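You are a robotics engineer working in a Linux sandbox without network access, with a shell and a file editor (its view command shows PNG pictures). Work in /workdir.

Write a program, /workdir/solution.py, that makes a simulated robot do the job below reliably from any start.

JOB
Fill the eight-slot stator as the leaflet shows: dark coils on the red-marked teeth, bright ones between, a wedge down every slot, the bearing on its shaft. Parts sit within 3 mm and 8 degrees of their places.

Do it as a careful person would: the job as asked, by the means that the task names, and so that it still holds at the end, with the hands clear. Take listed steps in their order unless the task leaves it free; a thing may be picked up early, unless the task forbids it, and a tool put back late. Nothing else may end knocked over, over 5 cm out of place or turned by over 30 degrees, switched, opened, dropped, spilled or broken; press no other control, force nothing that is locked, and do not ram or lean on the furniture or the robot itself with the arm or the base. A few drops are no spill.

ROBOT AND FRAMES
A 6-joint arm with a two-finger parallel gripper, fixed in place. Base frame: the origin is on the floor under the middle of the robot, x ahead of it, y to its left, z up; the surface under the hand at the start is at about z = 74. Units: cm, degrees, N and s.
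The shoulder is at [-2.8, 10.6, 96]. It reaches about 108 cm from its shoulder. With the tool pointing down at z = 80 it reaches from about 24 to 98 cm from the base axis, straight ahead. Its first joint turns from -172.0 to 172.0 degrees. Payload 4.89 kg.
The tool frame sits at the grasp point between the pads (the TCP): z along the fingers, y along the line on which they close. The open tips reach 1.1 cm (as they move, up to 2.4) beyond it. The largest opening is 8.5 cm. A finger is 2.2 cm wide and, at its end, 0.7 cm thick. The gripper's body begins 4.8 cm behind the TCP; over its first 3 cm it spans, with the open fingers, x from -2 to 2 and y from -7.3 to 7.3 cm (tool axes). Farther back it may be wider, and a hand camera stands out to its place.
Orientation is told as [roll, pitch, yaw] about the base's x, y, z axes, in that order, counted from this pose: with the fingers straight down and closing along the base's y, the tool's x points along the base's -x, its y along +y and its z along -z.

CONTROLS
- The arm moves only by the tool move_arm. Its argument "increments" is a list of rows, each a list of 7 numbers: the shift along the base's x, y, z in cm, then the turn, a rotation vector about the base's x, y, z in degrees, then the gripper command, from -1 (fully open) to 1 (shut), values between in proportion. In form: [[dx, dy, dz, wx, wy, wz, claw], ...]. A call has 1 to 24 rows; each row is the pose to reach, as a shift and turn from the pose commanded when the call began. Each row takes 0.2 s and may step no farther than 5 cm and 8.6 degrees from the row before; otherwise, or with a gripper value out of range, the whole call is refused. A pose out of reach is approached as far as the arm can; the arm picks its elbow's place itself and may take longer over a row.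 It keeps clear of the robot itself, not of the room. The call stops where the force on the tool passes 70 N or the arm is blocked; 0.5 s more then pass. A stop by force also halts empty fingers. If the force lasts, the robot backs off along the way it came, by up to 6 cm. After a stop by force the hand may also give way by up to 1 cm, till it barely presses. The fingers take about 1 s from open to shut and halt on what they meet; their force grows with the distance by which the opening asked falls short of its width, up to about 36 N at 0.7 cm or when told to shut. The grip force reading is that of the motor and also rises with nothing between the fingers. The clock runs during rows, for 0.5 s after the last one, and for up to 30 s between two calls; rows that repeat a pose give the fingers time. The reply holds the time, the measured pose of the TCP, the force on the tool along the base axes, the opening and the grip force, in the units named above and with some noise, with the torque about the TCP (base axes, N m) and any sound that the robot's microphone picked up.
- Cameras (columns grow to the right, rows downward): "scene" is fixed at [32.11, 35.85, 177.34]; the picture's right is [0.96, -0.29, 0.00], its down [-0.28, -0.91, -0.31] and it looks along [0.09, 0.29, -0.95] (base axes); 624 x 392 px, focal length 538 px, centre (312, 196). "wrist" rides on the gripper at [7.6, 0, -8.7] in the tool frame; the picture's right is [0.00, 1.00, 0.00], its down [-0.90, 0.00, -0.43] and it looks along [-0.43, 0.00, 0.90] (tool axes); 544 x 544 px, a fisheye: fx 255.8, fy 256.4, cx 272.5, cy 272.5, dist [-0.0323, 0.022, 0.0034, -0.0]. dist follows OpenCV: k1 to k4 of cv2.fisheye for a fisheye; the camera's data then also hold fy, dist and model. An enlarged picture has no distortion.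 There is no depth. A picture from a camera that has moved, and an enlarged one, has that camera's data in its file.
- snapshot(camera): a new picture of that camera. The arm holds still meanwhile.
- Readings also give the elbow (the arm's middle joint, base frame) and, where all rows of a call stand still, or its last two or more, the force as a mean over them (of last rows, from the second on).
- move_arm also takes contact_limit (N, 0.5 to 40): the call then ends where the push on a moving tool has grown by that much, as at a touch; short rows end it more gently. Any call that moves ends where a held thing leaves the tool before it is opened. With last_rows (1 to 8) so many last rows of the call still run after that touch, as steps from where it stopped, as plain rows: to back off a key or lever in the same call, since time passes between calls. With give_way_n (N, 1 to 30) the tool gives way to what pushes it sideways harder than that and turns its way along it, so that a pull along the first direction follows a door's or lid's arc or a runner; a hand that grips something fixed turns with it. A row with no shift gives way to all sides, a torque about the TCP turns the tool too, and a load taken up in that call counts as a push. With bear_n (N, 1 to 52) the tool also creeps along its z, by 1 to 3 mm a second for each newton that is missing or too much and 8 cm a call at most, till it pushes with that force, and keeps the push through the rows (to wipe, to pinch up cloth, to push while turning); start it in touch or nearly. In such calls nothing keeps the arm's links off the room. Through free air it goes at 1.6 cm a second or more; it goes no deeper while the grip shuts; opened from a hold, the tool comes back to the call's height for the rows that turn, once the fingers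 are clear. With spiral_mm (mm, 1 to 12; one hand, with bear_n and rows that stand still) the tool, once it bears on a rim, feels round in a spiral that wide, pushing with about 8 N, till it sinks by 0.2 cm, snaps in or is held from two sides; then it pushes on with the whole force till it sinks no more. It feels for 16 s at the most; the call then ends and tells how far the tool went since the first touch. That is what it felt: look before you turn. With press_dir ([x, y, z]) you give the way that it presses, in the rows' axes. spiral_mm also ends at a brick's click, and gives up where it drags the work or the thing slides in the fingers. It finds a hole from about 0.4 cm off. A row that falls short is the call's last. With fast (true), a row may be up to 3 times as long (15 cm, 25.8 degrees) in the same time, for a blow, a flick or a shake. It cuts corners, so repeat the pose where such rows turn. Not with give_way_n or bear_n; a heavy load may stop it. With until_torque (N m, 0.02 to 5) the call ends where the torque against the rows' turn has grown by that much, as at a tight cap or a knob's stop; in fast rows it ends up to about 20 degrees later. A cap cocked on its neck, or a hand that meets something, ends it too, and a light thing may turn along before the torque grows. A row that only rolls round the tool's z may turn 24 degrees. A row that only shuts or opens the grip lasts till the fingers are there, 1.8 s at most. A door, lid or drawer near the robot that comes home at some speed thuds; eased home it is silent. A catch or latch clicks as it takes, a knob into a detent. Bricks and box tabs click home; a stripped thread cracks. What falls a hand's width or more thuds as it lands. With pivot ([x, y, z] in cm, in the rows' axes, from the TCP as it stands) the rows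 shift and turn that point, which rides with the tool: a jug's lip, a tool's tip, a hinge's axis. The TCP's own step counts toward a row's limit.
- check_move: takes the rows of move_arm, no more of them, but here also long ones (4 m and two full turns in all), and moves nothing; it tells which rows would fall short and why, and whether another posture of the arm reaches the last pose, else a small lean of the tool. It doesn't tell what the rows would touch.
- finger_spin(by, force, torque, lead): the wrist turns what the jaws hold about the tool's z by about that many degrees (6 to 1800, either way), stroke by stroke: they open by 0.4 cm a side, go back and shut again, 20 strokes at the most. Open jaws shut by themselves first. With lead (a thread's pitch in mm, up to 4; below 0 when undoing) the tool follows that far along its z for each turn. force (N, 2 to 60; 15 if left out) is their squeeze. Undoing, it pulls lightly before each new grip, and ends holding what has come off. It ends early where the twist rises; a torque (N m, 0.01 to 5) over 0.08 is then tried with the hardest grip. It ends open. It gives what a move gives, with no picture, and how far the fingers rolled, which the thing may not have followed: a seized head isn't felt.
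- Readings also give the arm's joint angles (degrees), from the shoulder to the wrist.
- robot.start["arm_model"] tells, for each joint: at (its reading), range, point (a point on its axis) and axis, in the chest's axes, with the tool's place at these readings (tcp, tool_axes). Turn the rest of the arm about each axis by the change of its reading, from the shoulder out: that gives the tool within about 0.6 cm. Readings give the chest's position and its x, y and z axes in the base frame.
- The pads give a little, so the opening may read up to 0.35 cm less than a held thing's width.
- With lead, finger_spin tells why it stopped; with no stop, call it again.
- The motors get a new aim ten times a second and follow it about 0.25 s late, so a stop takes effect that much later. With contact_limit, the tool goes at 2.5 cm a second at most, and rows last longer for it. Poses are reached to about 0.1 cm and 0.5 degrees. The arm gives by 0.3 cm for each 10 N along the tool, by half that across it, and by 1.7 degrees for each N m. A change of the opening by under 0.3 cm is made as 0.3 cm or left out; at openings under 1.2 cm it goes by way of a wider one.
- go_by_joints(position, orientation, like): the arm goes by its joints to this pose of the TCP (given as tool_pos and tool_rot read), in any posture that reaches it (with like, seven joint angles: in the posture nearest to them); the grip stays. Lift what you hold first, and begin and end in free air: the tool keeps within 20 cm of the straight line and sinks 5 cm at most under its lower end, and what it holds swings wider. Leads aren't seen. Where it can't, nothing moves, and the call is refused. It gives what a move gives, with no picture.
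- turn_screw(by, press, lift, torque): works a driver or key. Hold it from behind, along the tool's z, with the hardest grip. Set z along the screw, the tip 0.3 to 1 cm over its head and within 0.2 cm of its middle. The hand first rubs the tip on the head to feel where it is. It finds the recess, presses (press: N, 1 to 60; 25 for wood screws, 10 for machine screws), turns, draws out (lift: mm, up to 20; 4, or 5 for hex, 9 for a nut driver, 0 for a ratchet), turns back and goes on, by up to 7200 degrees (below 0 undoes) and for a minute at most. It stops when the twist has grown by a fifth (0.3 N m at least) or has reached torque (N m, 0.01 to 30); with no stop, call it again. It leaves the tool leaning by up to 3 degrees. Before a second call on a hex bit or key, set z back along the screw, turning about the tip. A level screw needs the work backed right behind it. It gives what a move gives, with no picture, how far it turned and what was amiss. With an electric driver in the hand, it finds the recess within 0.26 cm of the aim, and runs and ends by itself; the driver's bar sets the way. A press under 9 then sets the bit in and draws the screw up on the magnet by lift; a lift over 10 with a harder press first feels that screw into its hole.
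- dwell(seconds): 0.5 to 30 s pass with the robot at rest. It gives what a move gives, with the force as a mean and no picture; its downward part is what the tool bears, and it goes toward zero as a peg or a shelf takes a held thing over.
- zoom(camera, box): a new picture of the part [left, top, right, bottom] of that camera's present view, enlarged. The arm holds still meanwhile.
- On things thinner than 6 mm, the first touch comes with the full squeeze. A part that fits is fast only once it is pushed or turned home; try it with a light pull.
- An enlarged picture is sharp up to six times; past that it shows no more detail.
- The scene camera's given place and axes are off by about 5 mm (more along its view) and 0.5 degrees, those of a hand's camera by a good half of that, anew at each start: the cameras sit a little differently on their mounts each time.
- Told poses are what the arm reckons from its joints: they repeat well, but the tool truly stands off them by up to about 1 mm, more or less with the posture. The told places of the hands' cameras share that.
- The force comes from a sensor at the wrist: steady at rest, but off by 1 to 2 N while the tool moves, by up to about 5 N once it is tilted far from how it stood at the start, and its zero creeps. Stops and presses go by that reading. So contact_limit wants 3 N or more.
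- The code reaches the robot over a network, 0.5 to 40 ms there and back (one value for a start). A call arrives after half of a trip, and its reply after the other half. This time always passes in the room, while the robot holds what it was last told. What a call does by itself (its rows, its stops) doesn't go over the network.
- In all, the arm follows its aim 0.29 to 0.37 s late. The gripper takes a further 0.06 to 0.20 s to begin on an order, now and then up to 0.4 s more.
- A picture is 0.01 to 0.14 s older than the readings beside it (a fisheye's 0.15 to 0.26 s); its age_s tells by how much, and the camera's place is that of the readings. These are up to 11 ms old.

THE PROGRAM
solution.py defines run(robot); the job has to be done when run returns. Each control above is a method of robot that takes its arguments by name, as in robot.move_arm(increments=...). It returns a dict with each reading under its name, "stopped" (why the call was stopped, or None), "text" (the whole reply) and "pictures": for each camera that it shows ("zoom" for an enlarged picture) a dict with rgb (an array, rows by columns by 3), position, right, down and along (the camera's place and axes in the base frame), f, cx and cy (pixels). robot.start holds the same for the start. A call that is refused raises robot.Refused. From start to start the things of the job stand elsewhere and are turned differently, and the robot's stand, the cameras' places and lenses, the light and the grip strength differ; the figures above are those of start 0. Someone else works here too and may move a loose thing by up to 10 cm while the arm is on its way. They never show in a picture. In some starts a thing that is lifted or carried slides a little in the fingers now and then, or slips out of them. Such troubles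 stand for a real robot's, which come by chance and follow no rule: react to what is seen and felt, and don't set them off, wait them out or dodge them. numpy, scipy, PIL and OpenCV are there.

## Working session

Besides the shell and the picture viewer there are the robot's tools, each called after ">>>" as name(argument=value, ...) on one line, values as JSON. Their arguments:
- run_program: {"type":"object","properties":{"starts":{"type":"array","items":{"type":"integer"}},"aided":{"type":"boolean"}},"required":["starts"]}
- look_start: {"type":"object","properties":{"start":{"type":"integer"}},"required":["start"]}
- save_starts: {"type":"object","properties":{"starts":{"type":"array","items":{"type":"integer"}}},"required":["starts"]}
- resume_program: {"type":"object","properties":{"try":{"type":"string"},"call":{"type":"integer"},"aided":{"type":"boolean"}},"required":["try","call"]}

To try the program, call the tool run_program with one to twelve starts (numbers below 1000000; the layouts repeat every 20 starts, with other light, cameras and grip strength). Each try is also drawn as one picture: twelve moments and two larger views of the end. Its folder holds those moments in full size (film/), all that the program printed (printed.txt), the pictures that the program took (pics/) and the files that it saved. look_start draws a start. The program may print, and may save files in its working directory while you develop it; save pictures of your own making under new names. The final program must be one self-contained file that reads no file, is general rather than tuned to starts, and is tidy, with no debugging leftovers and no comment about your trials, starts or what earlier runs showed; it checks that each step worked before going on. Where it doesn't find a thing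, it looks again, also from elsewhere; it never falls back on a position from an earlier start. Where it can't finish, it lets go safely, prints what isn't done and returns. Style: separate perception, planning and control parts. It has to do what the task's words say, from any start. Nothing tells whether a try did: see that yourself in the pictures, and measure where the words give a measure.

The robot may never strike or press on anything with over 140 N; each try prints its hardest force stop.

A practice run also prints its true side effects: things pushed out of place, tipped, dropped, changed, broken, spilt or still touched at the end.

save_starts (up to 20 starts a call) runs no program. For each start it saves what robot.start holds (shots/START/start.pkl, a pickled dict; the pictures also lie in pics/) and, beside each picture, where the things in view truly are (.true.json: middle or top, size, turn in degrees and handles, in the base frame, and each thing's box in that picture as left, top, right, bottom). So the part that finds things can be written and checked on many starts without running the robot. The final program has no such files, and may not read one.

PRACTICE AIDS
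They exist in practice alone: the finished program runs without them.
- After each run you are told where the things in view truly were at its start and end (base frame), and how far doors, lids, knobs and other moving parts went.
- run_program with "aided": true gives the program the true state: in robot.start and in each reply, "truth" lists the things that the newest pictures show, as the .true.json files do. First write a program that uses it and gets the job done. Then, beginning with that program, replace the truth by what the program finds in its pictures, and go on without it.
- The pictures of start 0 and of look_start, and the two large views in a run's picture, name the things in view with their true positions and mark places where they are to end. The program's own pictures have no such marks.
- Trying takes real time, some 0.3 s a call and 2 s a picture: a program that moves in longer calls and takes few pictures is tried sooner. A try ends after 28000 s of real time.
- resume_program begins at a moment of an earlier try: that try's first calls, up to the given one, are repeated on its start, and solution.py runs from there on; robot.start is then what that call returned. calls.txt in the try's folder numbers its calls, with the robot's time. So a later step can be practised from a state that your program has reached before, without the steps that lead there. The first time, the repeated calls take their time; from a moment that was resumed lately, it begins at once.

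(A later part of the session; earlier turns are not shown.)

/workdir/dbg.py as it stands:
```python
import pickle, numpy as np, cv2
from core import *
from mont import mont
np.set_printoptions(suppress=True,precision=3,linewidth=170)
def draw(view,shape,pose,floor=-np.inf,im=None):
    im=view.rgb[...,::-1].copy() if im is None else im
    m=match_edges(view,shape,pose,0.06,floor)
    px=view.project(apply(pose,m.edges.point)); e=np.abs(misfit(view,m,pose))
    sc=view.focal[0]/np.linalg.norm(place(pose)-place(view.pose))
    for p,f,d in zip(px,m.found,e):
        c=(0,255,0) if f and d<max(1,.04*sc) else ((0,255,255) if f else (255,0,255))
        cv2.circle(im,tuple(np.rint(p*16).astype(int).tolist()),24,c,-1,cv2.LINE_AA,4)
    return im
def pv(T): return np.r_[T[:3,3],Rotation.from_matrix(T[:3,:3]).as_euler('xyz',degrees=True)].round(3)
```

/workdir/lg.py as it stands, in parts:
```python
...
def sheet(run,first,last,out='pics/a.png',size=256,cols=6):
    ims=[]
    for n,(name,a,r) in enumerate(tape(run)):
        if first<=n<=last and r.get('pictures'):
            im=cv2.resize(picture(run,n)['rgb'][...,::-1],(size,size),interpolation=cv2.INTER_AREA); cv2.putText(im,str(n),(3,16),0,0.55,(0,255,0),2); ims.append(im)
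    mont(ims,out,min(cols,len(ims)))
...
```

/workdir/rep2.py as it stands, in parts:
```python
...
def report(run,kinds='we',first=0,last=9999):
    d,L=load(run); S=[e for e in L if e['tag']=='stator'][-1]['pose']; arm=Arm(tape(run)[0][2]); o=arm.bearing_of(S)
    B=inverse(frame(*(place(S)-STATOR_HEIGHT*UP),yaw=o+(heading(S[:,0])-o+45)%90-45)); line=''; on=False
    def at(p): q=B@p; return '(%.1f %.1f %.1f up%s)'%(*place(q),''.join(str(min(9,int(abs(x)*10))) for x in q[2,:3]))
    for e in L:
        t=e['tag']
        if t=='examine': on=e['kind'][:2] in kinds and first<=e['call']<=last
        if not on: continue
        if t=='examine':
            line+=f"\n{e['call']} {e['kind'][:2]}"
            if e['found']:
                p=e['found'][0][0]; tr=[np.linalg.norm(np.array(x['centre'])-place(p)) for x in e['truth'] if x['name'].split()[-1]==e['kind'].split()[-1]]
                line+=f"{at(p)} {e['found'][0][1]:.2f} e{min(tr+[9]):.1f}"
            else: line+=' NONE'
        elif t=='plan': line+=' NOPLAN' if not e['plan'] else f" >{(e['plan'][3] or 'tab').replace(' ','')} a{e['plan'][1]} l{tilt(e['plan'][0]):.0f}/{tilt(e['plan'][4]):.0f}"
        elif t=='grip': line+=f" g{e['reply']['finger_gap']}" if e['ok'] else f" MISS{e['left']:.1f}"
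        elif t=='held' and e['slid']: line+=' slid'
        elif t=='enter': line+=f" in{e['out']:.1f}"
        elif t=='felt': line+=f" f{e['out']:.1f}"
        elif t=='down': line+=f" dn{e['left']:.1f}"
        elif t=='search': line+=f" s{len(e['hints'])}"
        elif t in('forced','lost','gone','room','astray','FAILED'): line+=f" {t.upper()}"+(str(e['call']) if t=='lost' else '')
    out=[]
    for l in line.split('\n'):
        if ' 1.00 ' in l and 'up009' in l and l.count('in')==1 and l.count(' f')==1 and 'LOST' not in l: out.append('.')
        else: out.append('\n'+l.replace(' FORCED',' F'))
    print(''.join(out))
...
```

>>> run_program(starts=[1,3,9,16,13,6], aided=true)

```text
start 1: the program ran to its end; ended at 2800 s after 1406 calls; force stops 0; side effects: none; picture: runs/022_start1/film.png
truly, at the start (base frame, cm): dark running coil middle [13.1, 88.0, 77.4], turned 45.0 degrees; broad bamboo wedge middle [46.3, 54.8, 76.8], turned 45.0 degrees; bright starting coil middle [18.0, 93.0, 77.4], turned 45.0 degrees; broad bamboo wedge middle [49.9, 51.3, 76.8], turned 45.0 degrees; dark running coil middle [21.6, 89.4, 77.4], turned 45.0 degrees; broad bamboo wedge middle [53.4, 47.7, 76.8], turned 45.0 degrees; bright starting coil middle [16.6, 84.5, 77.4], turned 45.0 degrees; broad bamboo wedge middle [56.9, 44.2, 76.8], turned 45.0 degrees; dark running coil middle [20.2, 81.0, 77.4], turned 45.0 degrees; broad bamboo wedge middle [51.3, 59.8, 76.8], turned 45.0 degrees; bright starting coil middle [25.1, 85.9, 77.4], turned 45.0 degrees; broad bamboo wedge middle [54.8, 56.2, 76.8], turned 45.0 degrees; dark running coil middle [28.6, 82.4, 77.4], turned 45.0 degrees; broad bamboo wedge middle [58.3, 52.7, 76.8], turned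 45.0 degrees; bright starting coil middle [23.7, 77.4, 77.4], turned 45.0 degrees; broad bamboo wedge middle [61.9, 49.1, 76.8], turned 45.0 degrees
truly, at the end (base frame, cm): dark running coil middle [33.3, 64.1, 82.1], turned 48.0 degrees; broad bamboo wedge middle [41.2, 65.4, 82.8], turned -19.0 degrees; bright starting coil middle [36.4, 63.0, 82.1], turned 93.0 degrees; broad bamboo wedge middle [37.9, 72.3, 82.8], turned 71.0 degrees; dark running coil middle [33.0, 70.0, 82.1], turned -42.0 degrees; broad bamboo wedge middle [41.0, 69.5, 82.8], turned -154.0 degrees; bright starting coil middle [40.3, 67.4, 82.1], turned 3.0 degrees; broad bamboo wedge middle [33.7, 72.1, 82.8], turned 116.0 degrees; dark running coil middle [39.2, 64.4, 82.1], turned 138.0 degrees; broad bamboo wedge middle [38.4, 62.3, 82.8], turned 115.0 degrees; bright starting coil middle [31.9, 66.9, 82.1], turned 3.0 degrees; broad bamboo wedge middle [34.3, 62.1, 82.8], turned 71.0 degrees; dark running coil middle [38.9, 70.3, 82.1], turned 48.0 degrees; broad bamboo wedge middle [31.2, 64.9, 82.8], turned 26.0 degrees; bright starting coil middle [35.9, 71.4, 82.1], turned 93.0 degrees; broad bamboo wedge middle [30.9, 69.0, 82.8], turned -19.0 degrees
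FAILED no further bearing was found 1404
The stator is filled.
real 3898 [(191, 'lost'), (466, 'lost'), (578, 'lost'), (693, 'held'), (755, 'held'), (758, 'held'), (824, 'lost'), (865, 'held'), (973, 'lost'), (1021, 'held')]

start 3: the program ran to its end; ended at 10346 s after 3762 calls; force stops 0; side effects: none; picture: runs/022_start3/film.png
truly, at the start (base frame, cm): dark running coil middle [9.5, 77.4, 77.4], turned 45.0 degrees; broad bamboo wedge middle [42.8, 44.2, 76.8], turned 45.0 degrees; bright starting coil middle [14.5, 82.4, 77.4], turned 45.0 degrees; broad bamboo wedge middle [46.3, 40.7, 76.8], turned 45.0 degrees; dark running coil middle [18.0, 78.8, 77.4], turned 45.0 degrees; broad bamboo wedge middle [49.9, 37.1, 76.8], turned 45.0 degrees; bright starting coil middle [13.1, 73.9, 77.4], turned 45.0 degrees; broad bamboo wedge middle [53.4, 33.6, 76.8], turned 45.0 degrees; dark running coil middle [16.6, 70.4, 77.4], turned 45.0 degrees; broad bamboo wedge middle [47.7, 49.1, 76.8], turned 45.0 degrees; bright starting coil middle [21.6, 75.3, 77.4], turned 45.0 degrees; broad bamboo wedge middle [51.3, 45.6, 76.8], turned 45.0 degrees; dark running coil middle [25.1, 71.8, 77.4], turned 45.0 degrees; broad bamboo wedge middle [54.8, 42.1, 76.8], turned 45.0 degrees; bright starting coil middle [20.2, 66.8, 77.4], turned 45.0 degrees; broad bamboo wedge middle [58.3, 38.5, 76.8], turned 45.0 degrees
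truly, at the end (base frame, cm): dark running coil middle [29.6, 59.5, 82.1], turned -46.0 degrees; broad bamboo wedge middle [34.7, 61.5, 82.8], turned -114.0 degrees; bright starting coil middle [28.4, 56.6, 82.1], turned -1.0 degrees; broad bamboo wedge middle [27.5, 54.6, 82.8], turned -159.0 degrees; dark running coil middle [35.5, 53.5, 82.1], turned 134.0 degrees; broad bamboo wedge middle [44.8, 61.3, 74.1], turned 53.0 degrees; bright starting coil middle [36.8, 56.5, 82.1], turned -1.0 degrees; broad bamboo wedge middle [37.7, 58.5, 82.8], turned -159.0 degrees; dark running coil middle [35.6, 59.5, 82.1], turned 44.0 degrees; broad bamboo wedge middle [30.6, 61.6, 82.8], turned 111.0 degrees; bright starting coil middle [32.5, 52.3, 82.1], turned 89.0 degrees; broad bamboo wedge middle [60.2, 53.7, 74.1], turned 42.0 degrees; dark running coil middle [29.5, 53.6, 82.1], turned 44.0 degrees; broad bamboo wedge middle [30.4, 51.6, 82.8], turned -114.0 degrees; bright starting coil middle [32.7, 60.7, 82.1], turned 89.0 degrees; broad bamboo wedge middle [37.6, 54.3, 82.8], turned 156.0 degrees
FAILED a wedge would not go to its place 3596
The stator is filled.
real 13877 [(167, 'lost'), (455, 'lost'), (654, 'lost'), (682, 'lost'), (802, 'lost'), (884, 'gone'), (930, 'gone'), (960, 'gone'), (1011, 'gone'), (1041, 'gone')]

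start 9: the program ran to its end; ended at 3757 s after 1701 calls; force stops 0; side effects: none; picture: runs/022_start9/film.png
truly, at the start (base frame, cm): dark running coil middle [56.5, 48.0, 77.4], turned 0.0 degrees; broad bamboo wedge middle [56.5, 1.0, 76.8], turned 0.0 degrees; bright starting coil middle [63.5, 48.0, 77.4], turned 0.0 degrees; broad bamboo wedge middle [56.5, -4.0, 76.8], turned 0.0 degrees; dark running coil middle [63.5, 43.0, 77.4], turned 0.0 degrees; broad bamboo wedge middle [56.5, -9.0, 76.8], turned 0.0 degrees; bright starting coil middle [56.5, 43.0, 77.4], turned 0.0 degrees; broad bamboo wedge middle [56.5, -14.0, 76.8], turned 0.0 degrees; dark running coil middle [56.5, 38.0, 77.4], turned 0.0 degrees; broad bamboo wedge middle [63.5, 1.0, 76.8], turned 0.0 degrees; bright starting coil middle [63.5, 38.0, 77.4], turned 0.0 degrees; broad bamboo wedge middle [63.5, -4.0, 76.8], turned 0.0 degrees; dark running coil middle [63.5, 33.0, 77.4], turned 0.0 degrees; broad bamboo wedge middle [63.5, -9.0, 76.8], turned 0.0 degrees; bright starting coil middle [56.5, 33.0, 77.4], turned 0.0 degrees; broad bamboo wedge middle [63.5, -14.0, 76.8], turned 0.0 degrees
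truly, at the end (base frame, cm): dark running coil middle [58.1, 21.2, 82.1], turned -90.0 degrees; broad bamboo wedge middle [63.0, 19.1, 82.8], turned -158.0 degrees; bright starting coil middle [55.1, 14.0, 82.1], turned 45.0 degrees; broad bamboo wedge middle [63.0, 14.8, 82.8], turned -23.0 degrees; dark running coil middle [58.0, 12.8, 82.1], turned -90.0 degrees; broad bamboo wedge middle [60.1, 22.0, 82.8], turned 68.0 degrees; bright starting coil middle [61.0, 14.0, 82.1], turned -46.0 degrees; broad bamboo wedge middle [60.0, 11.9, 82.8], turned 112.0 degrees; dark running coil middle [62.2, 17.0, 82.1], turned 0.0 degrees; broad bamboo wedge middle [53.0, 14.9, 82.8], turned -157.0 degrees; bright starting coil middle [55.0, 19.9, 82.1], turned -46.0 degrees; broad bamboo wedge middle [52.9, 19.1, 82.8], turned -23.0 degrees; dark running coil middle [53.8, 16.9, 82.1], turned 0.0 degrees; broad bamboo wedge middle [55.9, 22.0, 82.8], turned 112.0 degrees; bright starting coil middle [61.0, 20.1, 82.1], turned 44.0 degrees; broad bamboo wedge middle [55.9, 12.0, 82.8], turned 67.0 degrees
The stator is filled.
real 5381 [(306, 'lost'), (395, 'lost'), (462, 'held'), (465, 'held'), (607, 'lost'), (855, 'gone'), (937, 'gone'), (1078, 'lost'), (1112, 'astray'), (1448, 'lost')]

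start 16: the program ran to its end; ended at 2651 s after 1515 calls; force stops 0; side effects: none; picture: runs/022_start16/film.png
truly, at the start (base frame, cm): dark running coil middle [56.5, 48.0, 77.4], turned 0.0 degrees; broad bamboo wedge middle [56.5, 1.0, 76.8], turned 0.0 degrees; bright starting coil middle [63.5, 48.0, 77.4], turned 0.0 degrees; broad bamboo wedge middle [56.5, -4.0, 76.8], turned 0.0 degrees; dark running coil middle [63.5, 43.0, 77.4], turned 0.0 degrees; broad bamboo wedge middle [56.5, -9.0, 76.8], turned 0.0 degrees; bright starting coil middle [56.5, 43.0, 77.4], turned 0.0 degrees; broad bamboo wedge middle [56.5, -14.0, 76.8], turned 0.0 degrees; dark running coil middle [56.5, 38.0, 77.4], turned 0.0 degrees; broad bamboo wedge middle [63.5, 1.0, 76.8], turned 0.0 degrees; bright starting coil middle [63.5, 38.0, 77.4], turned 0.0 degrees; broad bamboo wedge middle [63.5, -4.0, 76.8], turned 0.0 degrees; dark running coil middle [63.5, 33.0, 77.4], turned 0.0 degrees; broad bamboo wedge middle [63.5, -9.0, 76.8], turned 0.0 degrees; bright starting coil middle [56.5, 33.0, 77.4], turned 0.0 degrees; broad bamboo wedge middle [63.5, -14.0, 76.8], turned 0.0 degrees
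truly, at the end (base frame, cm): dark running coil middle [57.9, 21.2, 82.1], turned -89.0 degrees; broad bamboo wedge middle [63.0, 19.2, 82.8], turned 24.0 degrees; bright starting coil middle [55.1, 14.0, 82.1], turned 46.0 degrees; broad bamboo wedge middle [63.1, 15.1, 82.8], turned -22.0 degrees; dark running coil middle [58.1, 12.8, 82.1], turned 91.0 degrees; broad bamboo wedge middle [60.0, 22.1, 82.8], turned 69.0 degrees; bright starting coil middle [61.0, 14.1, 82.1], turned -44.0 degrees; broad bamboo wedge middle [60.2, 12.1, 82.8], turned 114.0 degrees; dark running coil middle [62.2, 17.0, 82.1], turned 1.0 degrees; broad bamboo wedge middle [53.0, 19.0, 82.8], turned -22.0 degrees; bright starting coil middle [55.0, 19.9, 82.1], turned -44.0 degrees; broad bamboo wedge middle [53.0, 14.9, 82.8], turned -157.0 degrees; dark running coil middle [53.8, 17.0, 82.1], turned 1.0 degrees; broad bamboo wedge middle [56.0, 12.0, 82.8], turned 69.0 degrees; bright starting coil middle [60.9, 20.0, 82.1], turned 46.0 degrees; broad bamboo wedge middle [55.8, 22.0, 82.8], turned 113.0 degrees
The stator is filled.
real 3677 [(82, 'lost'), (230, 'lost'), (680, 'lost'), (720, 'held'), (738, 'held'), (742, 'held'), (840, 'held'), (842, 'lost'), (863, 'held'), (956, 'held')]

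start 13: the program ran to its end; ended at 2676 s after 1360 calls; force stops 0; side effects: none; picture: runs/022_start13/film.png
truly, at the start (base frame, cm): dark running coil middle [16.6, 91.6, 77.4], turned 45.0 degrees; broad bamboo wedge middle [49.9, 58.3, 76.8], turned 45.0 degrees; bright starting coil middle [21.6, 96.5, 77.4], turned 45.0 degrees; broad bamboo wedge middle [53.4, 54.8, 76.8], turned 45.0 degrees; dark running coil middle [25.1, 93.0, 77.4], turned 45.0 degrees; broad bamboo wedge middle [56.9, 51.3, 76.8], turned 45.0 degrees; bright starting coil middle [20.2, 88.0, 77.4], turned 45.0 degrees; broad bamboo wedge middle [60.5, 47.7, 76.8], turned 45.0 degrees; dark running coil middle [23.7, 84.5, 77.4], turned 45.0 degrees; broad bamboo wedge middle [54.8, 63.3, 76.8], turned 45.0 degrees; bright starting coil middle [28.6, 89.4, 77.4], turned 45.0 degrees; broad bamboo wedge middle [58.3, 59.7, 76.8], turned 45.0 degrees; dark running coil middle [32.2, 85.9, 77.4], turned 45.0 degrees; broad bamboo wedge middle [61.9, 56.2, 76.8], turned 45.0 degrees; bright starting coil middle [27.2, 81.0, 77.4], turned 45.0 degrees; broad bamboo wedge middle [65.4, 52.7, 76.8], turned 45.0 degrees
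truly, at the end (base frame, cm): dark running coil middle [36.8, 73.9, 82.1], turned -47.0 degrees; broad bamboo wedge middle [44.5, 68.4, 82.8], turned -26.0 degrees; bright starting coil middle [39.4, 66.5, 82.1], turned 88.0 degrees; broad bamboo wedge middle [37.7, 75.9, 82.8], turned 110.0 degrees; dark running coil middle [42.4, 67.6, 82.1], turned 133.0 degrees; broad bamboo wedge middle [41.9, 75.7, 82.8], turned 65.0 degrees; bright starting coil middle [43.8, 70.6, 82.1], turned -2.0 degrees; broad bamboo wedge middle [44.7, 72.6, 82.8], turned -160.0 degrees; dark running coil middle [42.7, 73.7, 82.1], turned 43.0 degrees; broad bamboo wedge middle [41.4, 65.6, 82.8], turned 110.0 degrees; bright starting coil middle [35.4, 70.9, 82.1], turned -2.0 degrees; broad bamboo wedge middle [34.6, 73.0, 82.8], turned -26.0 degrees; dark running coil middle [36.4, 67.9, 82.1], turned -137.0 degrees; broad bamboo wedge middle [37.3, 65.8, 82.8], turned 65.0 degrees; bright starting coil middle [39.8, 74.9, 82.1], turned 88.0 degrees; broad bamboo wedge middle [34.4, 68.9, 82.8], turned 20.0 degrees
The stator is filled.
real 3742 [(89, 'lost'), (119, 'held'), (223, 'held'), (273, 'held'), (516, 'lost'), (581, 'gone'), (623, 'lost'), (646, 'held'), (706, 'lost'), (748, 'lost')]

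start 6: the program ran to its end; ended at 2901 s after 1623 calls; force stops 0; side effects: none; picture: runs/022_start6/film.png
truly, at the start (base frame, cm): dark running coil middle [56.5, 48.0, 77.4], turned 0.0 degrees; broad bamboo wedge middle [56.5, 1.0, 76.8], turned 0.0 degrees; bright starting coil middle [63.5, 48.0, 77.4], turned 0.0 degrees; broad bamboo wedge middle [56.5, -4.0, 76.8], turned 0.0 degrees; dark running coil middle [63.5, 43.0, 77.4], turned 0.0 degrees; broad bamboo wedge middle [56.5, -9.0, 76.8], turned 0.0 degrees; bright starting coil middle [56.5, 43.0, 77.4], turned 0.0 degrees; broad bamboo wedge middle [56.5, -14.0, 76.8], turned 0.0 degrees; dark running coil middle [56.5, 38.0, 77.4], turned 0.0 degrees; broad bamboo wedge middle [63.5, 1.0, 76.8], turned 0.0 degrees; bright starting coil middle [63.5, 38.0, 77.4], turned 0.0 degrees; broad bamboo wedge middle [63.5, -4.0, 76.8], turned 0.0 degrees; dark running coil middle [63.5, 33.0, 77.4], turned 0.0 degrees; broad bamboo wedge middle [63.5, -9.0, 76.8], turned 0.0 degrees; bright starting coil middle [56.5, 33.0, 77.4], turned 0.0 degrees; broad bamboo wedge middle [63.5, -14.0, 76.8], turned 0.0 degrees
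truly, at the end (base frame, cm): dark running coil middle [58.1, 21.2, 82.1], turned -90.0 degrees; broad bamboo wedge middle [63.0, 19.0, 82.8], turned 22.0 degrees; bright starting coil middle [55.1, 14.0, 82.1], turned 45.0 degrees; broad bamboo wedge middle [63.0, 15.0, 82.8], turned 157.0 degrees; dark running coil middle [57.9, 12.8, 82.1], turned 90.0 degrees; broad bamboo wedge middle [60.1, 22.0, 82.8], turned 67.0 degrees; bright starting coil middle [61.0, 14.0, 82.1], turned -45.0 degrees; broad bamboo wedge middle [60.0, 11.9, 82.8], turned -68.0 degrees; dark running coil middle [53.8, 17.1, 82.1], turned 0.0 degrees; broad bamboo wedge middle [53.0, 19.2, 82.8], turned 157.0 degrees; bright starting coil middle [55.0, 20.0, 82.1], turned -45.0 degrees; broad bamboo wedge middle [53.0, 15.0, 82.8], turned -158.0 degrees; dark running coil middle [62.2, 17.0, 82.1], turned 0.0 degrees; broad bamboo wedge middle [55.9, 22.1, 82.8], turned 113.0 degrees; bright starting coil middle [61.0, 20.0, 82.1], turned 45.0 degrees; broad bamboo wedge middle [55.9, 12.0, 82.8], turned 67.0 degrees
The stator is filled.
real 3771 [(37, 'lost'), (117, 'lost'), (221, 'held'), (264, 'lost'), (389, 'lost'), (426, 'lost'), (597, 'lost'), (620, 'held'), (657, 'held'), (673, 'held')]
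```

```bash
cd /workdir; sed -i "s/elif t in('forced','lost','gone','room','astray','FAILED')/elif t in('forced','lost','gone','room','astray','FAILED','drag')/; s/if ' 1.00 ' in l and 'up009' in l/if 'up009' in l and ' >slot' in l and ' 2.' in l/" rep2.py; for s in 1 9 16 ; do echo "== $s"; python3 rep2.py 022_start$s webe | cut -c1-120 | awk '/NONE/&&!/GONE/{n++; printf "n"; next} {print}' | grep -v '^[0-9]* we([^)]*) [0-9.]* e[0-9.]*$' ; done
```

```text
== 1


460 we(-1.8 -25.9 2.7 up009) 0.99 e0.4 >slot1 a1 l0/0 g0.27 F LOST466 s1 s7 s7 s7 s2 s9 s3 s1
nn519 we(-2.4 14.8 1.9 up090) 0.41 e9.0
nnnn543 we(-0.8 -26.0 2.9 up921) 0.66 e1.1
nn571 we(-1.9 -20.9 2.8 up009) 1.00 e0.3 >slot1 a1 l0/0 g0.27 F LOST578 s9
nnn639 we(12.6 -14.8 4.6 up009) 0.44 e7.5
647 we(-1.6 -26.1 3.2 up418) 1.00 e0.3 >tab a1 l18/12 g0.32 dn0.7
666 we(12.8 -6.7 0.2 up090) 0.85 e0.1 >tab a2 l46/44 g3.21 dn0.5
685 we(-16.2 -19.1 1.9 up901) 0.90 e0.1 >tab a1 l38/45 g0.27 slid dn0.7
703 we(-16.0 -19.1 1.6 up009) 0.90 e0.2 >slot1 a1 l0/0 g0.27 in1.4 f0.1
747 we(-16.1 -5.9 1.6 up009) 0.98 e0.2 >slot8 a1 l0/0 g0.27 slid slid dn0.6
771 we(-16.0 -5.8 1.6 up009) 0.96 e0.2 >slot8 a1 l0/0 g0.27 in1.5 f0.1
817 we(-1.9 -30.9 2.7 up009) 1.00 e0.3 >slot2 a1 l0/0 g0.27 F LOST824 s3
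837 we(0.6 -30.8 2.4 up090) 0.85 e0.3 >tab a2 l38/52 g3.21 dn0.6
857 we(-16.2 -5.8 1.9 up901) 0.99 e0.2 >tab a1 l38/45 g0.27 slid dn0.6
876 we(-16.0 -5.8 1.6 up009) 0.99 e0.2 >slot2 a1 l0/0 g0.27 in1.5 f0.1.
966 we(5.3 -26.1 2.5 up009) 0.80 e0.5 >slot4 a1 l0/0 g0.27 F LOST973 s6
994 we(-9.8 1.5 -0.1 up090) 0.96 e0.4 >tab a2 l54/37 g3.21 dn0.5
1013 we(-16.2 -5.7 1.9 up901) 1.00 e0.2 >tab a1 l38/45 g0.27 slid dn0.7
1032 we(-16.1 -5.8 1.6 up009) 0.96 e0.2 >slot4 a1 l0/0 g0.27 in1.5 f0.1.
1124 we(5.2 -31.0 2.7 up009) 1.00 e0.3 >slot3 a1 l0/0 g0.27 F LOST1131 s1
1144 we(3.1 -37.8 1.5 up009) 0.97 e9.0 >tab a1 l54/43 g0.27 dn0.4
1163 we(-16.2 -5.9 1.9 up901) 0.98 e0.2 >tab a1 l38/45 g0.27 slid dn0.6
1182 we(-16.9 -4.2 0.1 up090) 0.82 e0.3 >tab a0 l46/44 g3.83 dn0.9
1199 we(-16.1 -5.8 1.6 up009) 1.00 e0.2 >slot3 a1 l0/0 g0.27 in1.6 f0.1.
1289 be(14.8 -12.6 1.7 up009) 0.86 e9.0 >theshaft a1 l1/5 g3.48 F LOST1296 s1
1305 be(14.7 -12.7 1.7 up009) 1.00 e9.0
1309 be(14.8 -12.7 1.7 up009) 1.00 e9.0 >theshaft a1 l1/3 g3.48 F LOST1319 s0 s0 s0 s0 s0 s0 s0 s0 s0 s0 s0 s0 s0 s0 s0 
== 9


454 we(-1.5 -16.0 2.7 up009) 1.00 e0.1 >slot1 a1 l0/0 g0.29 slid slid dn0.5
478 we(-15.8 -5.4 1.5 up009) 0.99 e0.1 >slot1 a1 l0/0 g0.29 in1.6 f0.1
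524 we(-1.5 -21.0 2.8 up009) 1.00 e0.0 >slot8 a1 l0/0 g0.29 in2.0 in1.9 in1.4 f0.1
600 we(-1.5 -26.0 2.8 up009) 1.00 e0.1 >slot2 a1 l0/0 g0.29 F LOST607 s11
620 we(-0.7 -9.8 -0.0 up090) 0.94 e0.2 >tab a0 l24/66 g3.83 dn0.8
638 we(-16.0 -5.5 1.5 up009) 0.96 e0.2 >slot2 a1 l0/0 g0.29 in2.0 in1.5 f0.1
697 we(-1.5 -31.0 2.8 up009) 1.00 e0.1 >slot7 a1 l0/0 g0.29 in1.9 in1.9 in1.7 f1.9 f1.8 s10
783 we(12.3 -13.9 1.5 up840) 0.53 e7.3 s14 s6 s6 s5
n811 we(-3.8 14.7 2.3 up940) 0.54 e9.0
815 we(-2.0 14.3 1.0 up076) 0.56 e9.0 s3 s2 s0 s0
n839 we(4.1 2.0 10.8 up009) 0.59 e2.2
n851 we(2.2 -5.1 10.1 up309) 0.86 e0.1
855 we(2.2 -5.2 10.4 up009) 0.66 e0.4 GONE s10
n885 we(4.1 -2.2 10.4 up009) 0.51 e1.8 s5 s15 s5
nn929 we(13.6 -11.1 0.4 up094) 0.56 e9.0
937 we(3.0 -5.1 9.3 up009) 0.67 e1.1 GONE s10
n967 we(4.1 1.9 10.7 up009) 0.59 e2.1
971 we(2.6 -5.0 10.0 up518) 0.63 e0.4 s5 s10 s4
n995 we(-3.9 14.6 2.7 up840) 0.53 e9.0 s3 s2 s0 s0
nnnn1035 we(-1.9 3.3 5.7 up852) 0.51 e5.4
n1047 we(5.3 -2.4 9.6 up148) 0.70 e0.9
nn1063 we(0.7 -5.4 12.6 up931) 0.55 e3.0
1071 we(5.5 -16.0 2.8 up009) 1.00 e0.1 >slot7 a1 l0/0 g0.29 F LOST1078 s13
1091 we(6.3 -16.0 3.3 up058) 0.97 e0.1 s16
1099 we(3.2 -3.1 11.7 up009) 0.48 e2.8 s5 s11 s6 ASTRAY
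n1125 we(-2.4 14.7 1.7 up090) 0.44 e9.0
1129 we(-3.9 14.7 2.8 up840) 0.52 e9.0 s1 s3 s0 s2
nn1161 we(12.4 -11.5 0.5 up328) 0.50 e8.1
nnn1181 we(-2.1 -13.2 0.7 up009) 0.52 e9.0
n1189 we(-4.2 14.6 3.0 up850) 0.51 e9.0
1205 we(2.3 -5.2 9.7 up903) 0.68 e0.4 >tab a1 l24/6 g0.32 dn0.0
1224 we(-16.2 -5.2 1.5 up009) 1.00 e0.2 >slot7 a1 l1/1 g0.29 in1.4 f0.1
1268 we(6.3 -16.0 3.4 up058) 0.96 e0.1 >tab a0 l16/16 g3.83 dn0.8
1284 we(-15.7 -6.8 0.1 up090) 0.94 e0.1 >tab a0 l46/44 g3.83 dn0.7
1301 we(-16.7 -3.8 0.1 up090) 0.93 e0.1 >tab a0 l46/44 g3.83 dn0.7
1319 we(-15.7 -6.8 0.1 up090) 0.90 e0.1 >tab a0 l46/44 g3.83 dn0.7
1336 we(-16.7 -3.8 0.1 up090) 0.93 e0.1 >tab a0 l46/45 g3.83 dn0.7
1353 we(-16.2 -5.4 1.5 up009) 1.00 e0.1 >slot5 a1 l0/0 g0.29 in1.5 f0.1.
1441 we(5.5 -26.0 2.8 up009) 1.00 e0.0 >slot3 a1 l0/0 g0.29 F LOST1448 s6
1461 we(-11.0 -27.9 -0.0 up090) 0.96 e0.2 >tab a0 l46/44 g3.83 dn0.6
1478 we(-16.2 -5.4 1.5 up009) 1.00 e0.2 >slot3 a1 l0/0 g0.29 in1.4 f0.1
1521 we(5.5 -31.0 2.8 up009) 1.00 e0.1 >slot6 a1 l0/0 g0.29 F LOST1528 s8
1541 we(-0.2 -29.8 2.3 up090) 0.93 e0.2 >tab a0 l24/66 g3.83 dn0.8
1558 we(-16.7 -3.8 0.1 up090) 0.92 e0.1 >tab a0 l46/44 g3.83 dn0.7
1576 we(-15.6 -6.9 0.0 up090) 0.90 e0.1 >tab a0 l46/44 g3.83 dn0.7
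1593 we(-15.6 -6.9 0.0 up090) 0.95 e0.1 >tab a0 l46/44 g3.83 slid dn0.8
1610 we(-16.2 -5.3 1.5 up009) 1.00 e0.2 >slot6 a1 l0/0 g0.29 in1.5 f0.1
1655 be(9.1 -6.0 0.5 up009) 1.00 e9.0 >theshaft a1 l1/2 g3.44 in-0.1
== 16


518 we(-1.8 -15.9 2.8 up009) 1.00 e0.1 >slot1 a1 l0/0 g0.29 in2.0 in1.9 in1.4 f0.0
596 we(-1.7 -20.9 2.8 up009) 1.00 e0.1 >slot8 a1 l0/0 g0.32 in1.9 in2.0 in1.6 f0.0
673 we(-1.8 -25.9 2.7 up009) 1.00 e0.2 >slot2 a1 l0/0 g0.32 F LOST680 s6
693 we(19.6 -18.9 0.1 up090) 0.92 e0.1 >tab a2 l30/60 g3.2 dn0.7
712 we(-16.3 -4.9 1.9 up901) 0.97 e0.1 >tab a1 l38/45 g0.29 slid dn0.8
730 we(-16.1 -4.8 1.6 up009) 1.00 e0.1 >slot2 a1 l0/0 g0.29 slid slid dn0.6
755 we(-16.2 -5.0 1.6 up009) 0.95 e0.1 >slot2 a1 l0/0 g0.29 in1.9 in1.9 in1.5 f0.0
832 we(-1.9 -30.9 2.8 up009) 1.00 e0.1 >slot7 a1 l0/0 g0.29 slid F LOST842 s5
855 we(2.3 -12.4 1.5 up049) 1.00 e0.1 >tab a0 l16/10 g3.8 slid dn1.0
871 we(-15.7 -6.6 0.0 up090) 0.78 e0.2 >tab a0 l46/44 g3.83 dn0.6
889 we(-16.3 -4.9 1.5 up009) 1.00 e0.2 >slot7 a1 l0/0 g0.29 in2.0 in1.4 f0.0
948 we(5.2 -16.0 2.8 up009) 1.00 e0.1 >slot4 a1 l0/0 g0.29 slid slid dn0.7
972 we(-16.9 -3.3 0.2 up090) 0.93 e0.1 >tab a0 l46/45 g3.83 dn0.9
990 we(-16.5 -3.2 0.1 up090) 0.96 e0.1 >tab a0 l46/44 g3.83 dn0.9
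1008 we(-16.6 -3.3 0.1 up090) 0.93 e0.1 >tab a0 l46/44 g3.83 slid dn0.9
1026 we(-16.1 -4.9 1.6 up009) 0.92 e0.2 >slot4 a1 l0/0 g0.29 slid slid dn0.5
1050 we(-16.5 -4.9 1.6 up009) 1.00 e0.1 >slot4 a1 l0/0 g0.29 in1.5 f0.0
1097 we(5.3 -21.0 2.8 up009) 1.00 e0.1 >slot5 a1 l0/0 g0.29 F LOST1104 s4
1117 we(2.6 -20.7 2.4 up090) 0.82 e0.1 >tab a0 l46/44 g3.83 slid dn0.6
1136 we(-16.8 -3.3 0.1 up090) 0.92 e0.1 >tab a0 l46/44 g3.83 dn0.9
1154 we(-15.8 -6.3 0.2 up090) 0.88 e0.1 >tab a0 l46/44 g3.83 dn0.6
1173 we(-15.7 -6.3 0.1 up090) 0.96 e0.1 >tab a0 l46/44 g3.83 dn0.6
1192 we(-16.3 -4.8 1.5 up009) 1.00 e0.2 >slot5 a1 l0/0 g0.29 in2.0 in2.0 in2.0 in1.6 f0.0
1281 we(5.2 -26.0 2.8 up009) 0.93 e0.2 >slot3 a1 l0/0 g0.32 F LOST1288 s3 s13 s7
1309 we(-5.4 -22.1 1.3 up067) 0.95 e0.1 >tab a0 l38/3 MISS0.0.
1365 we(-5.9 -20.9 0.2 up090) 0.84 e0.1 NOPLAN
1369 we(-5.9 -20.9 0.1 up090) 0.91 e0.1 NOPLAN ROOM DRAG s8
1388 we(-7.4 -21.0 0.0 up090) 0.96 e0.2 >tab a0 l8/8 g3.83 dn0.6
1406 we(-16.3 -5.1 0.1 up090) 0.92 e0.1 >tab a0 l46/44 g3.83 dn0.8
1423 we(-16.2 -4.9 1.6 up009) 1.00 e0.1 >slot6 a1 l0/0 g0.29 in1.5 f0.0
1466 be(-0.8 -8.8 0.3 up009) 1.00 e9.0 >theshaft a1 l8/9 g3.31 in-0.1
```

```bash
cd /workdir; cat > r3.sh <<'E'
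python3 rep2.py "$@" | cut -c1-130 | grep -v '^[0-9]* we([^)]*) 0\.[0-6][0-9] e[0-9.]*\( s[0-9]*\)*$' | grep -v '^[0-9]* we([^)]*) [0-9.]* e[0-9.]*$' | grep -v 'NONE\( s[0-9]*\)*$' | grep .
E
sh r3.sh 022_start3 we | awk '{k=$2 $3; c[k]++; if(c[k]<=2) print}' | head -48; sh r3.sh 022_start13 webe | head -30; python3 -c "
from lg import *
sheet('022_start1',1318,1404,size=250,cols=7)"
```

```text
647 we(-1.3 -21.0 2.7 up009) 1.00 e0.1 >slot1 a1 l0/0 g0.28 LOST654 s5
675 we(-1.3 -26.0 2.7 up009) 0.96 e9.0 >slot1 a1 l0/0 g0.28 F LOST682 s7
691 we(14.2 -5.0 1.4 up009) 0.90 e0.2 s10 s7 s10 s5
795 we(-1.4 -16.0 2.7 up009) 1.00 e0.1 >slot1 a1 l0/0 g0.28 F LOST802 s7
827 we(-1.5 -15.9 2.8 up019) 0.96 e0.1 s10 s4
840 we(-1.5 -15.9 2.6 up019) 0.97 e0.2 s10
884 we(14.2 -5.0 1.5 up009) 0.92 e0.2 GONE s5
930 we(-1.5 -16.0 2.8 up019) 0.98 e0.1 GONE s7
1180 we(-1.5 -15.8 2.7 up911) 0.80 e0.2 >tab a1 l13/5 g0.32 dn0.3
1199 we(-16.0 -4.3 0.0 up090) 0.92 e0.1 >tab a0 l46/44 g3.84 dn0.5
1217 we(-15.3 -7.6 0.1 up090) 0.85 e0.1 >tab a0 l46/44 g3.84 slid dn0.8
1235 we(-16.4 -4.4 0.1 up090) 0.85 e0.1 >tab a0 l46/44 g3.84 dn0.5
1254 we(-15.8 -6.0 1.6 up009) 0.99 e0.1 >slot1 a1 l0/0 g0.28 in1.4 f-0.1
1300 we(-1.3 -31.0 2.8 up009) 1.00 e0.1 >slot8 a1 l0/0 g0.28 in1.8 F LOST1321 f2.0 f1.8
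1359 we(5.1 -2.2 10.7 up009) 0.87 e0.1 >tab a1 l5/2 g0.28 F LOST1366 s1
1375 we(-11.1 -1.2 0.1 up090) 0.87 e0.1 s9
1487 we(-11.1 -1.2 0.1 up090) 0.86 e0.1 >tab a2 l38/52 g3.21 dn0.4
1506 we(-15.8 -6.1 1.8 up901) 1.00 e0.0 >tab a1 l38/45 g0.28 slid dn0.7
1524 we(-15.8 -6.2 1.5 up009) 1.00 e0.1 >slot8 a1 l0/0 g0.28 in1.9 in2.0 slid in2.1 in2.0 in1.7 f1.8 f1.7
1634 we(5.0 -2.3 10.5 up009) 0.88 e0.2 >tab a0 l0/1 g3.84 dn0.3
1651 we(-15.2 -7.5 0.1 up090) 0.84 e0.1 >tab a0 l46/44 g3.84 slid dn0.9
1669 we(-16.3 -4.5 0.1 up090) 0.86 e0.1 >tab a0 l46/44 g3.84 LOST1678 s3
1688 we(-17.4 -2.3 0.0 up090) 0.80 e0.1 s11
1800 we(-17.4 -2.3 0.0 up090) 0.85 e0.1 >tab a0 l46/44 g3.84 dn0.5
1819 we(-15.9 -5.9 1.6 up009) 1.00 e0.0 >slot8 a1 l0/0 g0.28 in1.7 f1.8 f1.7
1869 we(5.0 -2.4 10.5 up009) 0.95 e0.1 >tab a1 l1/1 g0.28 F LOST1876 s2
1885 we(-15.0 -3.8 0.0 up090) 0.77 e0.1 s10
1993 we(-14.9 -3.8 0.1 up090) 0.84 e0.0 >tab a0 l38/52 g3.84 slid dn0.6
2012 we(-15.3 -7.6 0.1 up090) 0.81 e0.1 >tab a0 l46/44 g3.84 LOST2021 s1
2031 we(-12.9 -8.8 -0.0 up090) 0.80 e0.1 s15
2140 we(-13.0 -8.8 0.1 up090) 0.87 e0.1 >tab a2 l38/53 g3.21 dn0.5
2158 we(-15.9 -6.0 1.7 up901) 1.00 e0.1 >tab a1 l38/45 g0.28 slid dn0.6
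2176 we(-16.0 -6.1 1.4 up009) 0.93 e0.2 >slot8 a1 l0/0 g0.28 in1.7 f1.8 f1.7
2226 we(5.0 -2.4 10.5 up009) 1.00 e0.1 >tab a1 l3/1 g0.28 F LOST2233 s14
2246 we(8.0 -9.8 0.2 up090) 0.92 e0.2 s10 s8 s12 s8
2322 we(8.1 -9.8 0.0 up090) 0.95 e0.1 >tab a2 l30/60 g3.21 slid dn0.5
2340 we(-15.9 -6.0 1.8 up901) 1.00 e0.1 >tab a1 l38/45 g0.28 slid dn0.6
2489 we(-15.9 -6.1 1.5 up009) 1.00 e0.1 >slot8 a1 l0/0 g0.28 slid slid dn0.5
2513 we(-16.2 -4.5 0.1 up090) 0.87 e0.1 >tab a0 l46/44 g3.84 dn0.5
2532 we(-16.4 -4.7 0.1 up090) 0.90 e0.2 >tab a0 l46/44 g3.84 dn0.5
2551 we(-16.4 -4.7 0.1 up090) 0.80 e0.2 >tab a0 l46/44 g3.84 dn0.4
2570 we(-16.5 -4.6 0.0 up090) 0.80 e0.1 >tab a0 l46/44 g3.84 dn0.4
2589 we(-15.9 -6.2 1.5 up009) 0.91 e0.2 >slot8 a1 l0/0 g0.28 in1.9 in1.9 in1.7 f1.8 f1.6
2671 we(4.9 -2.4 10.5 up009) 0.99 e0.2 >tab a1 l1/0 g0.28 slid dn0.5
2690 we(-16.1 -4.5 0.1 up090) 0.87 e0.1 >tab a0 l46/44 g3.84 dn0.4
2709 we(-16.4 -4.6 0.1 up090) 0.83 e0.1 >tab a0 l46/44 g3.84 dn0.5
2728 we(-15.7 -6.1 1.5 up009) 1.00 e0.1 >slot8 a1 l0/0 g0.28 LOST2733 s1
2742 we(-15.7 -6.4 1.5 up009) 0.98 e0.1 s12
.
509 we(-1.2 -31.1 2.9 up009) 1.00 e0.1 >slot8 a1 l0/0 g0.28 F LOST516 s5 s12 s6 s4 s6
581 we(-1.2 -30.7 3.1 up617) 0.64 e0.3 GONE s3 s10 s8
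616 we(-1.2 -30.7 3.1 up617) 0.78 e0.2 >tab a1 l31/29 g0.32 LOST623 s3
636 we(-18.0 -16.9 0.1 up090) 0.91 e0.1 >tab a0 l30/60 g3.84 slid dn0.7
654 we(-15.7 -5.9 1.6 up009) 1.00 e0.1 >slot8 a1 l0/0 g0.28 in1.3 f0.0
699 we(-1.1 -21.1 2.7 up009) 1.00 e0.2 >slot2 a1 l0/0 g0.28 F LOST706 s6
720 we(11.5 8.3 -0.0 up090) 0.96 e0.2 >tab a2 l8/8 g3.2 dn0.6
739 we(-15.9 -6.0 0.0 up090) 0.93 e0.2 >tab a0 l46/44 g3.84 LOST748 s2 s10 s11 s5 s5
778 we(-17.3 -4.0 0.1 up090) 0.80 e0.1 >tab a0 l46/44 g3.84 dn0.6
796 we(-15.8 -5.9 1.5 up009) 0.94 e0.1 >slot2 a1 l0/0 g0.28 in1.4 f0.0
842 we(-1.2 -16.1 2.8 up009) 1.00 e0.1 >slot7 a1 l0/0 g0.28 LOST847 s6
1044 we(5.8 -16.0 2.7 up009) 0.86 e0.2 >slot6 a1 l0/0 g0.28 F LOST1051 s9
1064 we(5.9 -16.0 2.7 up019) 0.86 e0.2 >slot6 a1 l11/2 g0.32 slid dn0.6
1089 we(-15.2 -7.4 0.0 up090) 0.74 e0.2 >tab a0 l46/44 g3.84 dn0.8
1106 we(-15.8 -5.9 1.6 up009) 1.00 e0.2 >slot6 a1 l0/0 g0.28 LOST1113 s5 s10 s9 s5 s4
1162 we(6.8 -5.1 1.5 up009) 0.97 e9.0 >tab a1 l0/0 g0.37 slid dn1.5
1181 we(-15.7 -5.9 1.5 up009) 0.76 e0.1 >tab a1 l46/50 g0.28 slid dn0.4
1202 we(-15.9 -6.1 1.7 up901) 1.00 e0.2 >tab a1 l38/45 g0.28 dn0.6
1221 we(-16.0 -6.0 1.7 up009) 1.00 e0.1 >slot6 a1 l0/0 g0.28 in1.7 in1.7 in1.4 f0.0
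1300 be(15.1 -12.4 1.7 up009) 0.84 e9.0 >theshaft a1 l2/3 g3.31 F LOST1307 s0 s1
1320 be(9.9 -10.7 0.5 up009) 1.00 e9.0
1324 be(9.8 -10.7 0.6 up009) 0.74 e9.0 >theshaft a1 l3/4 g3.45 in2.9 f3.0
```

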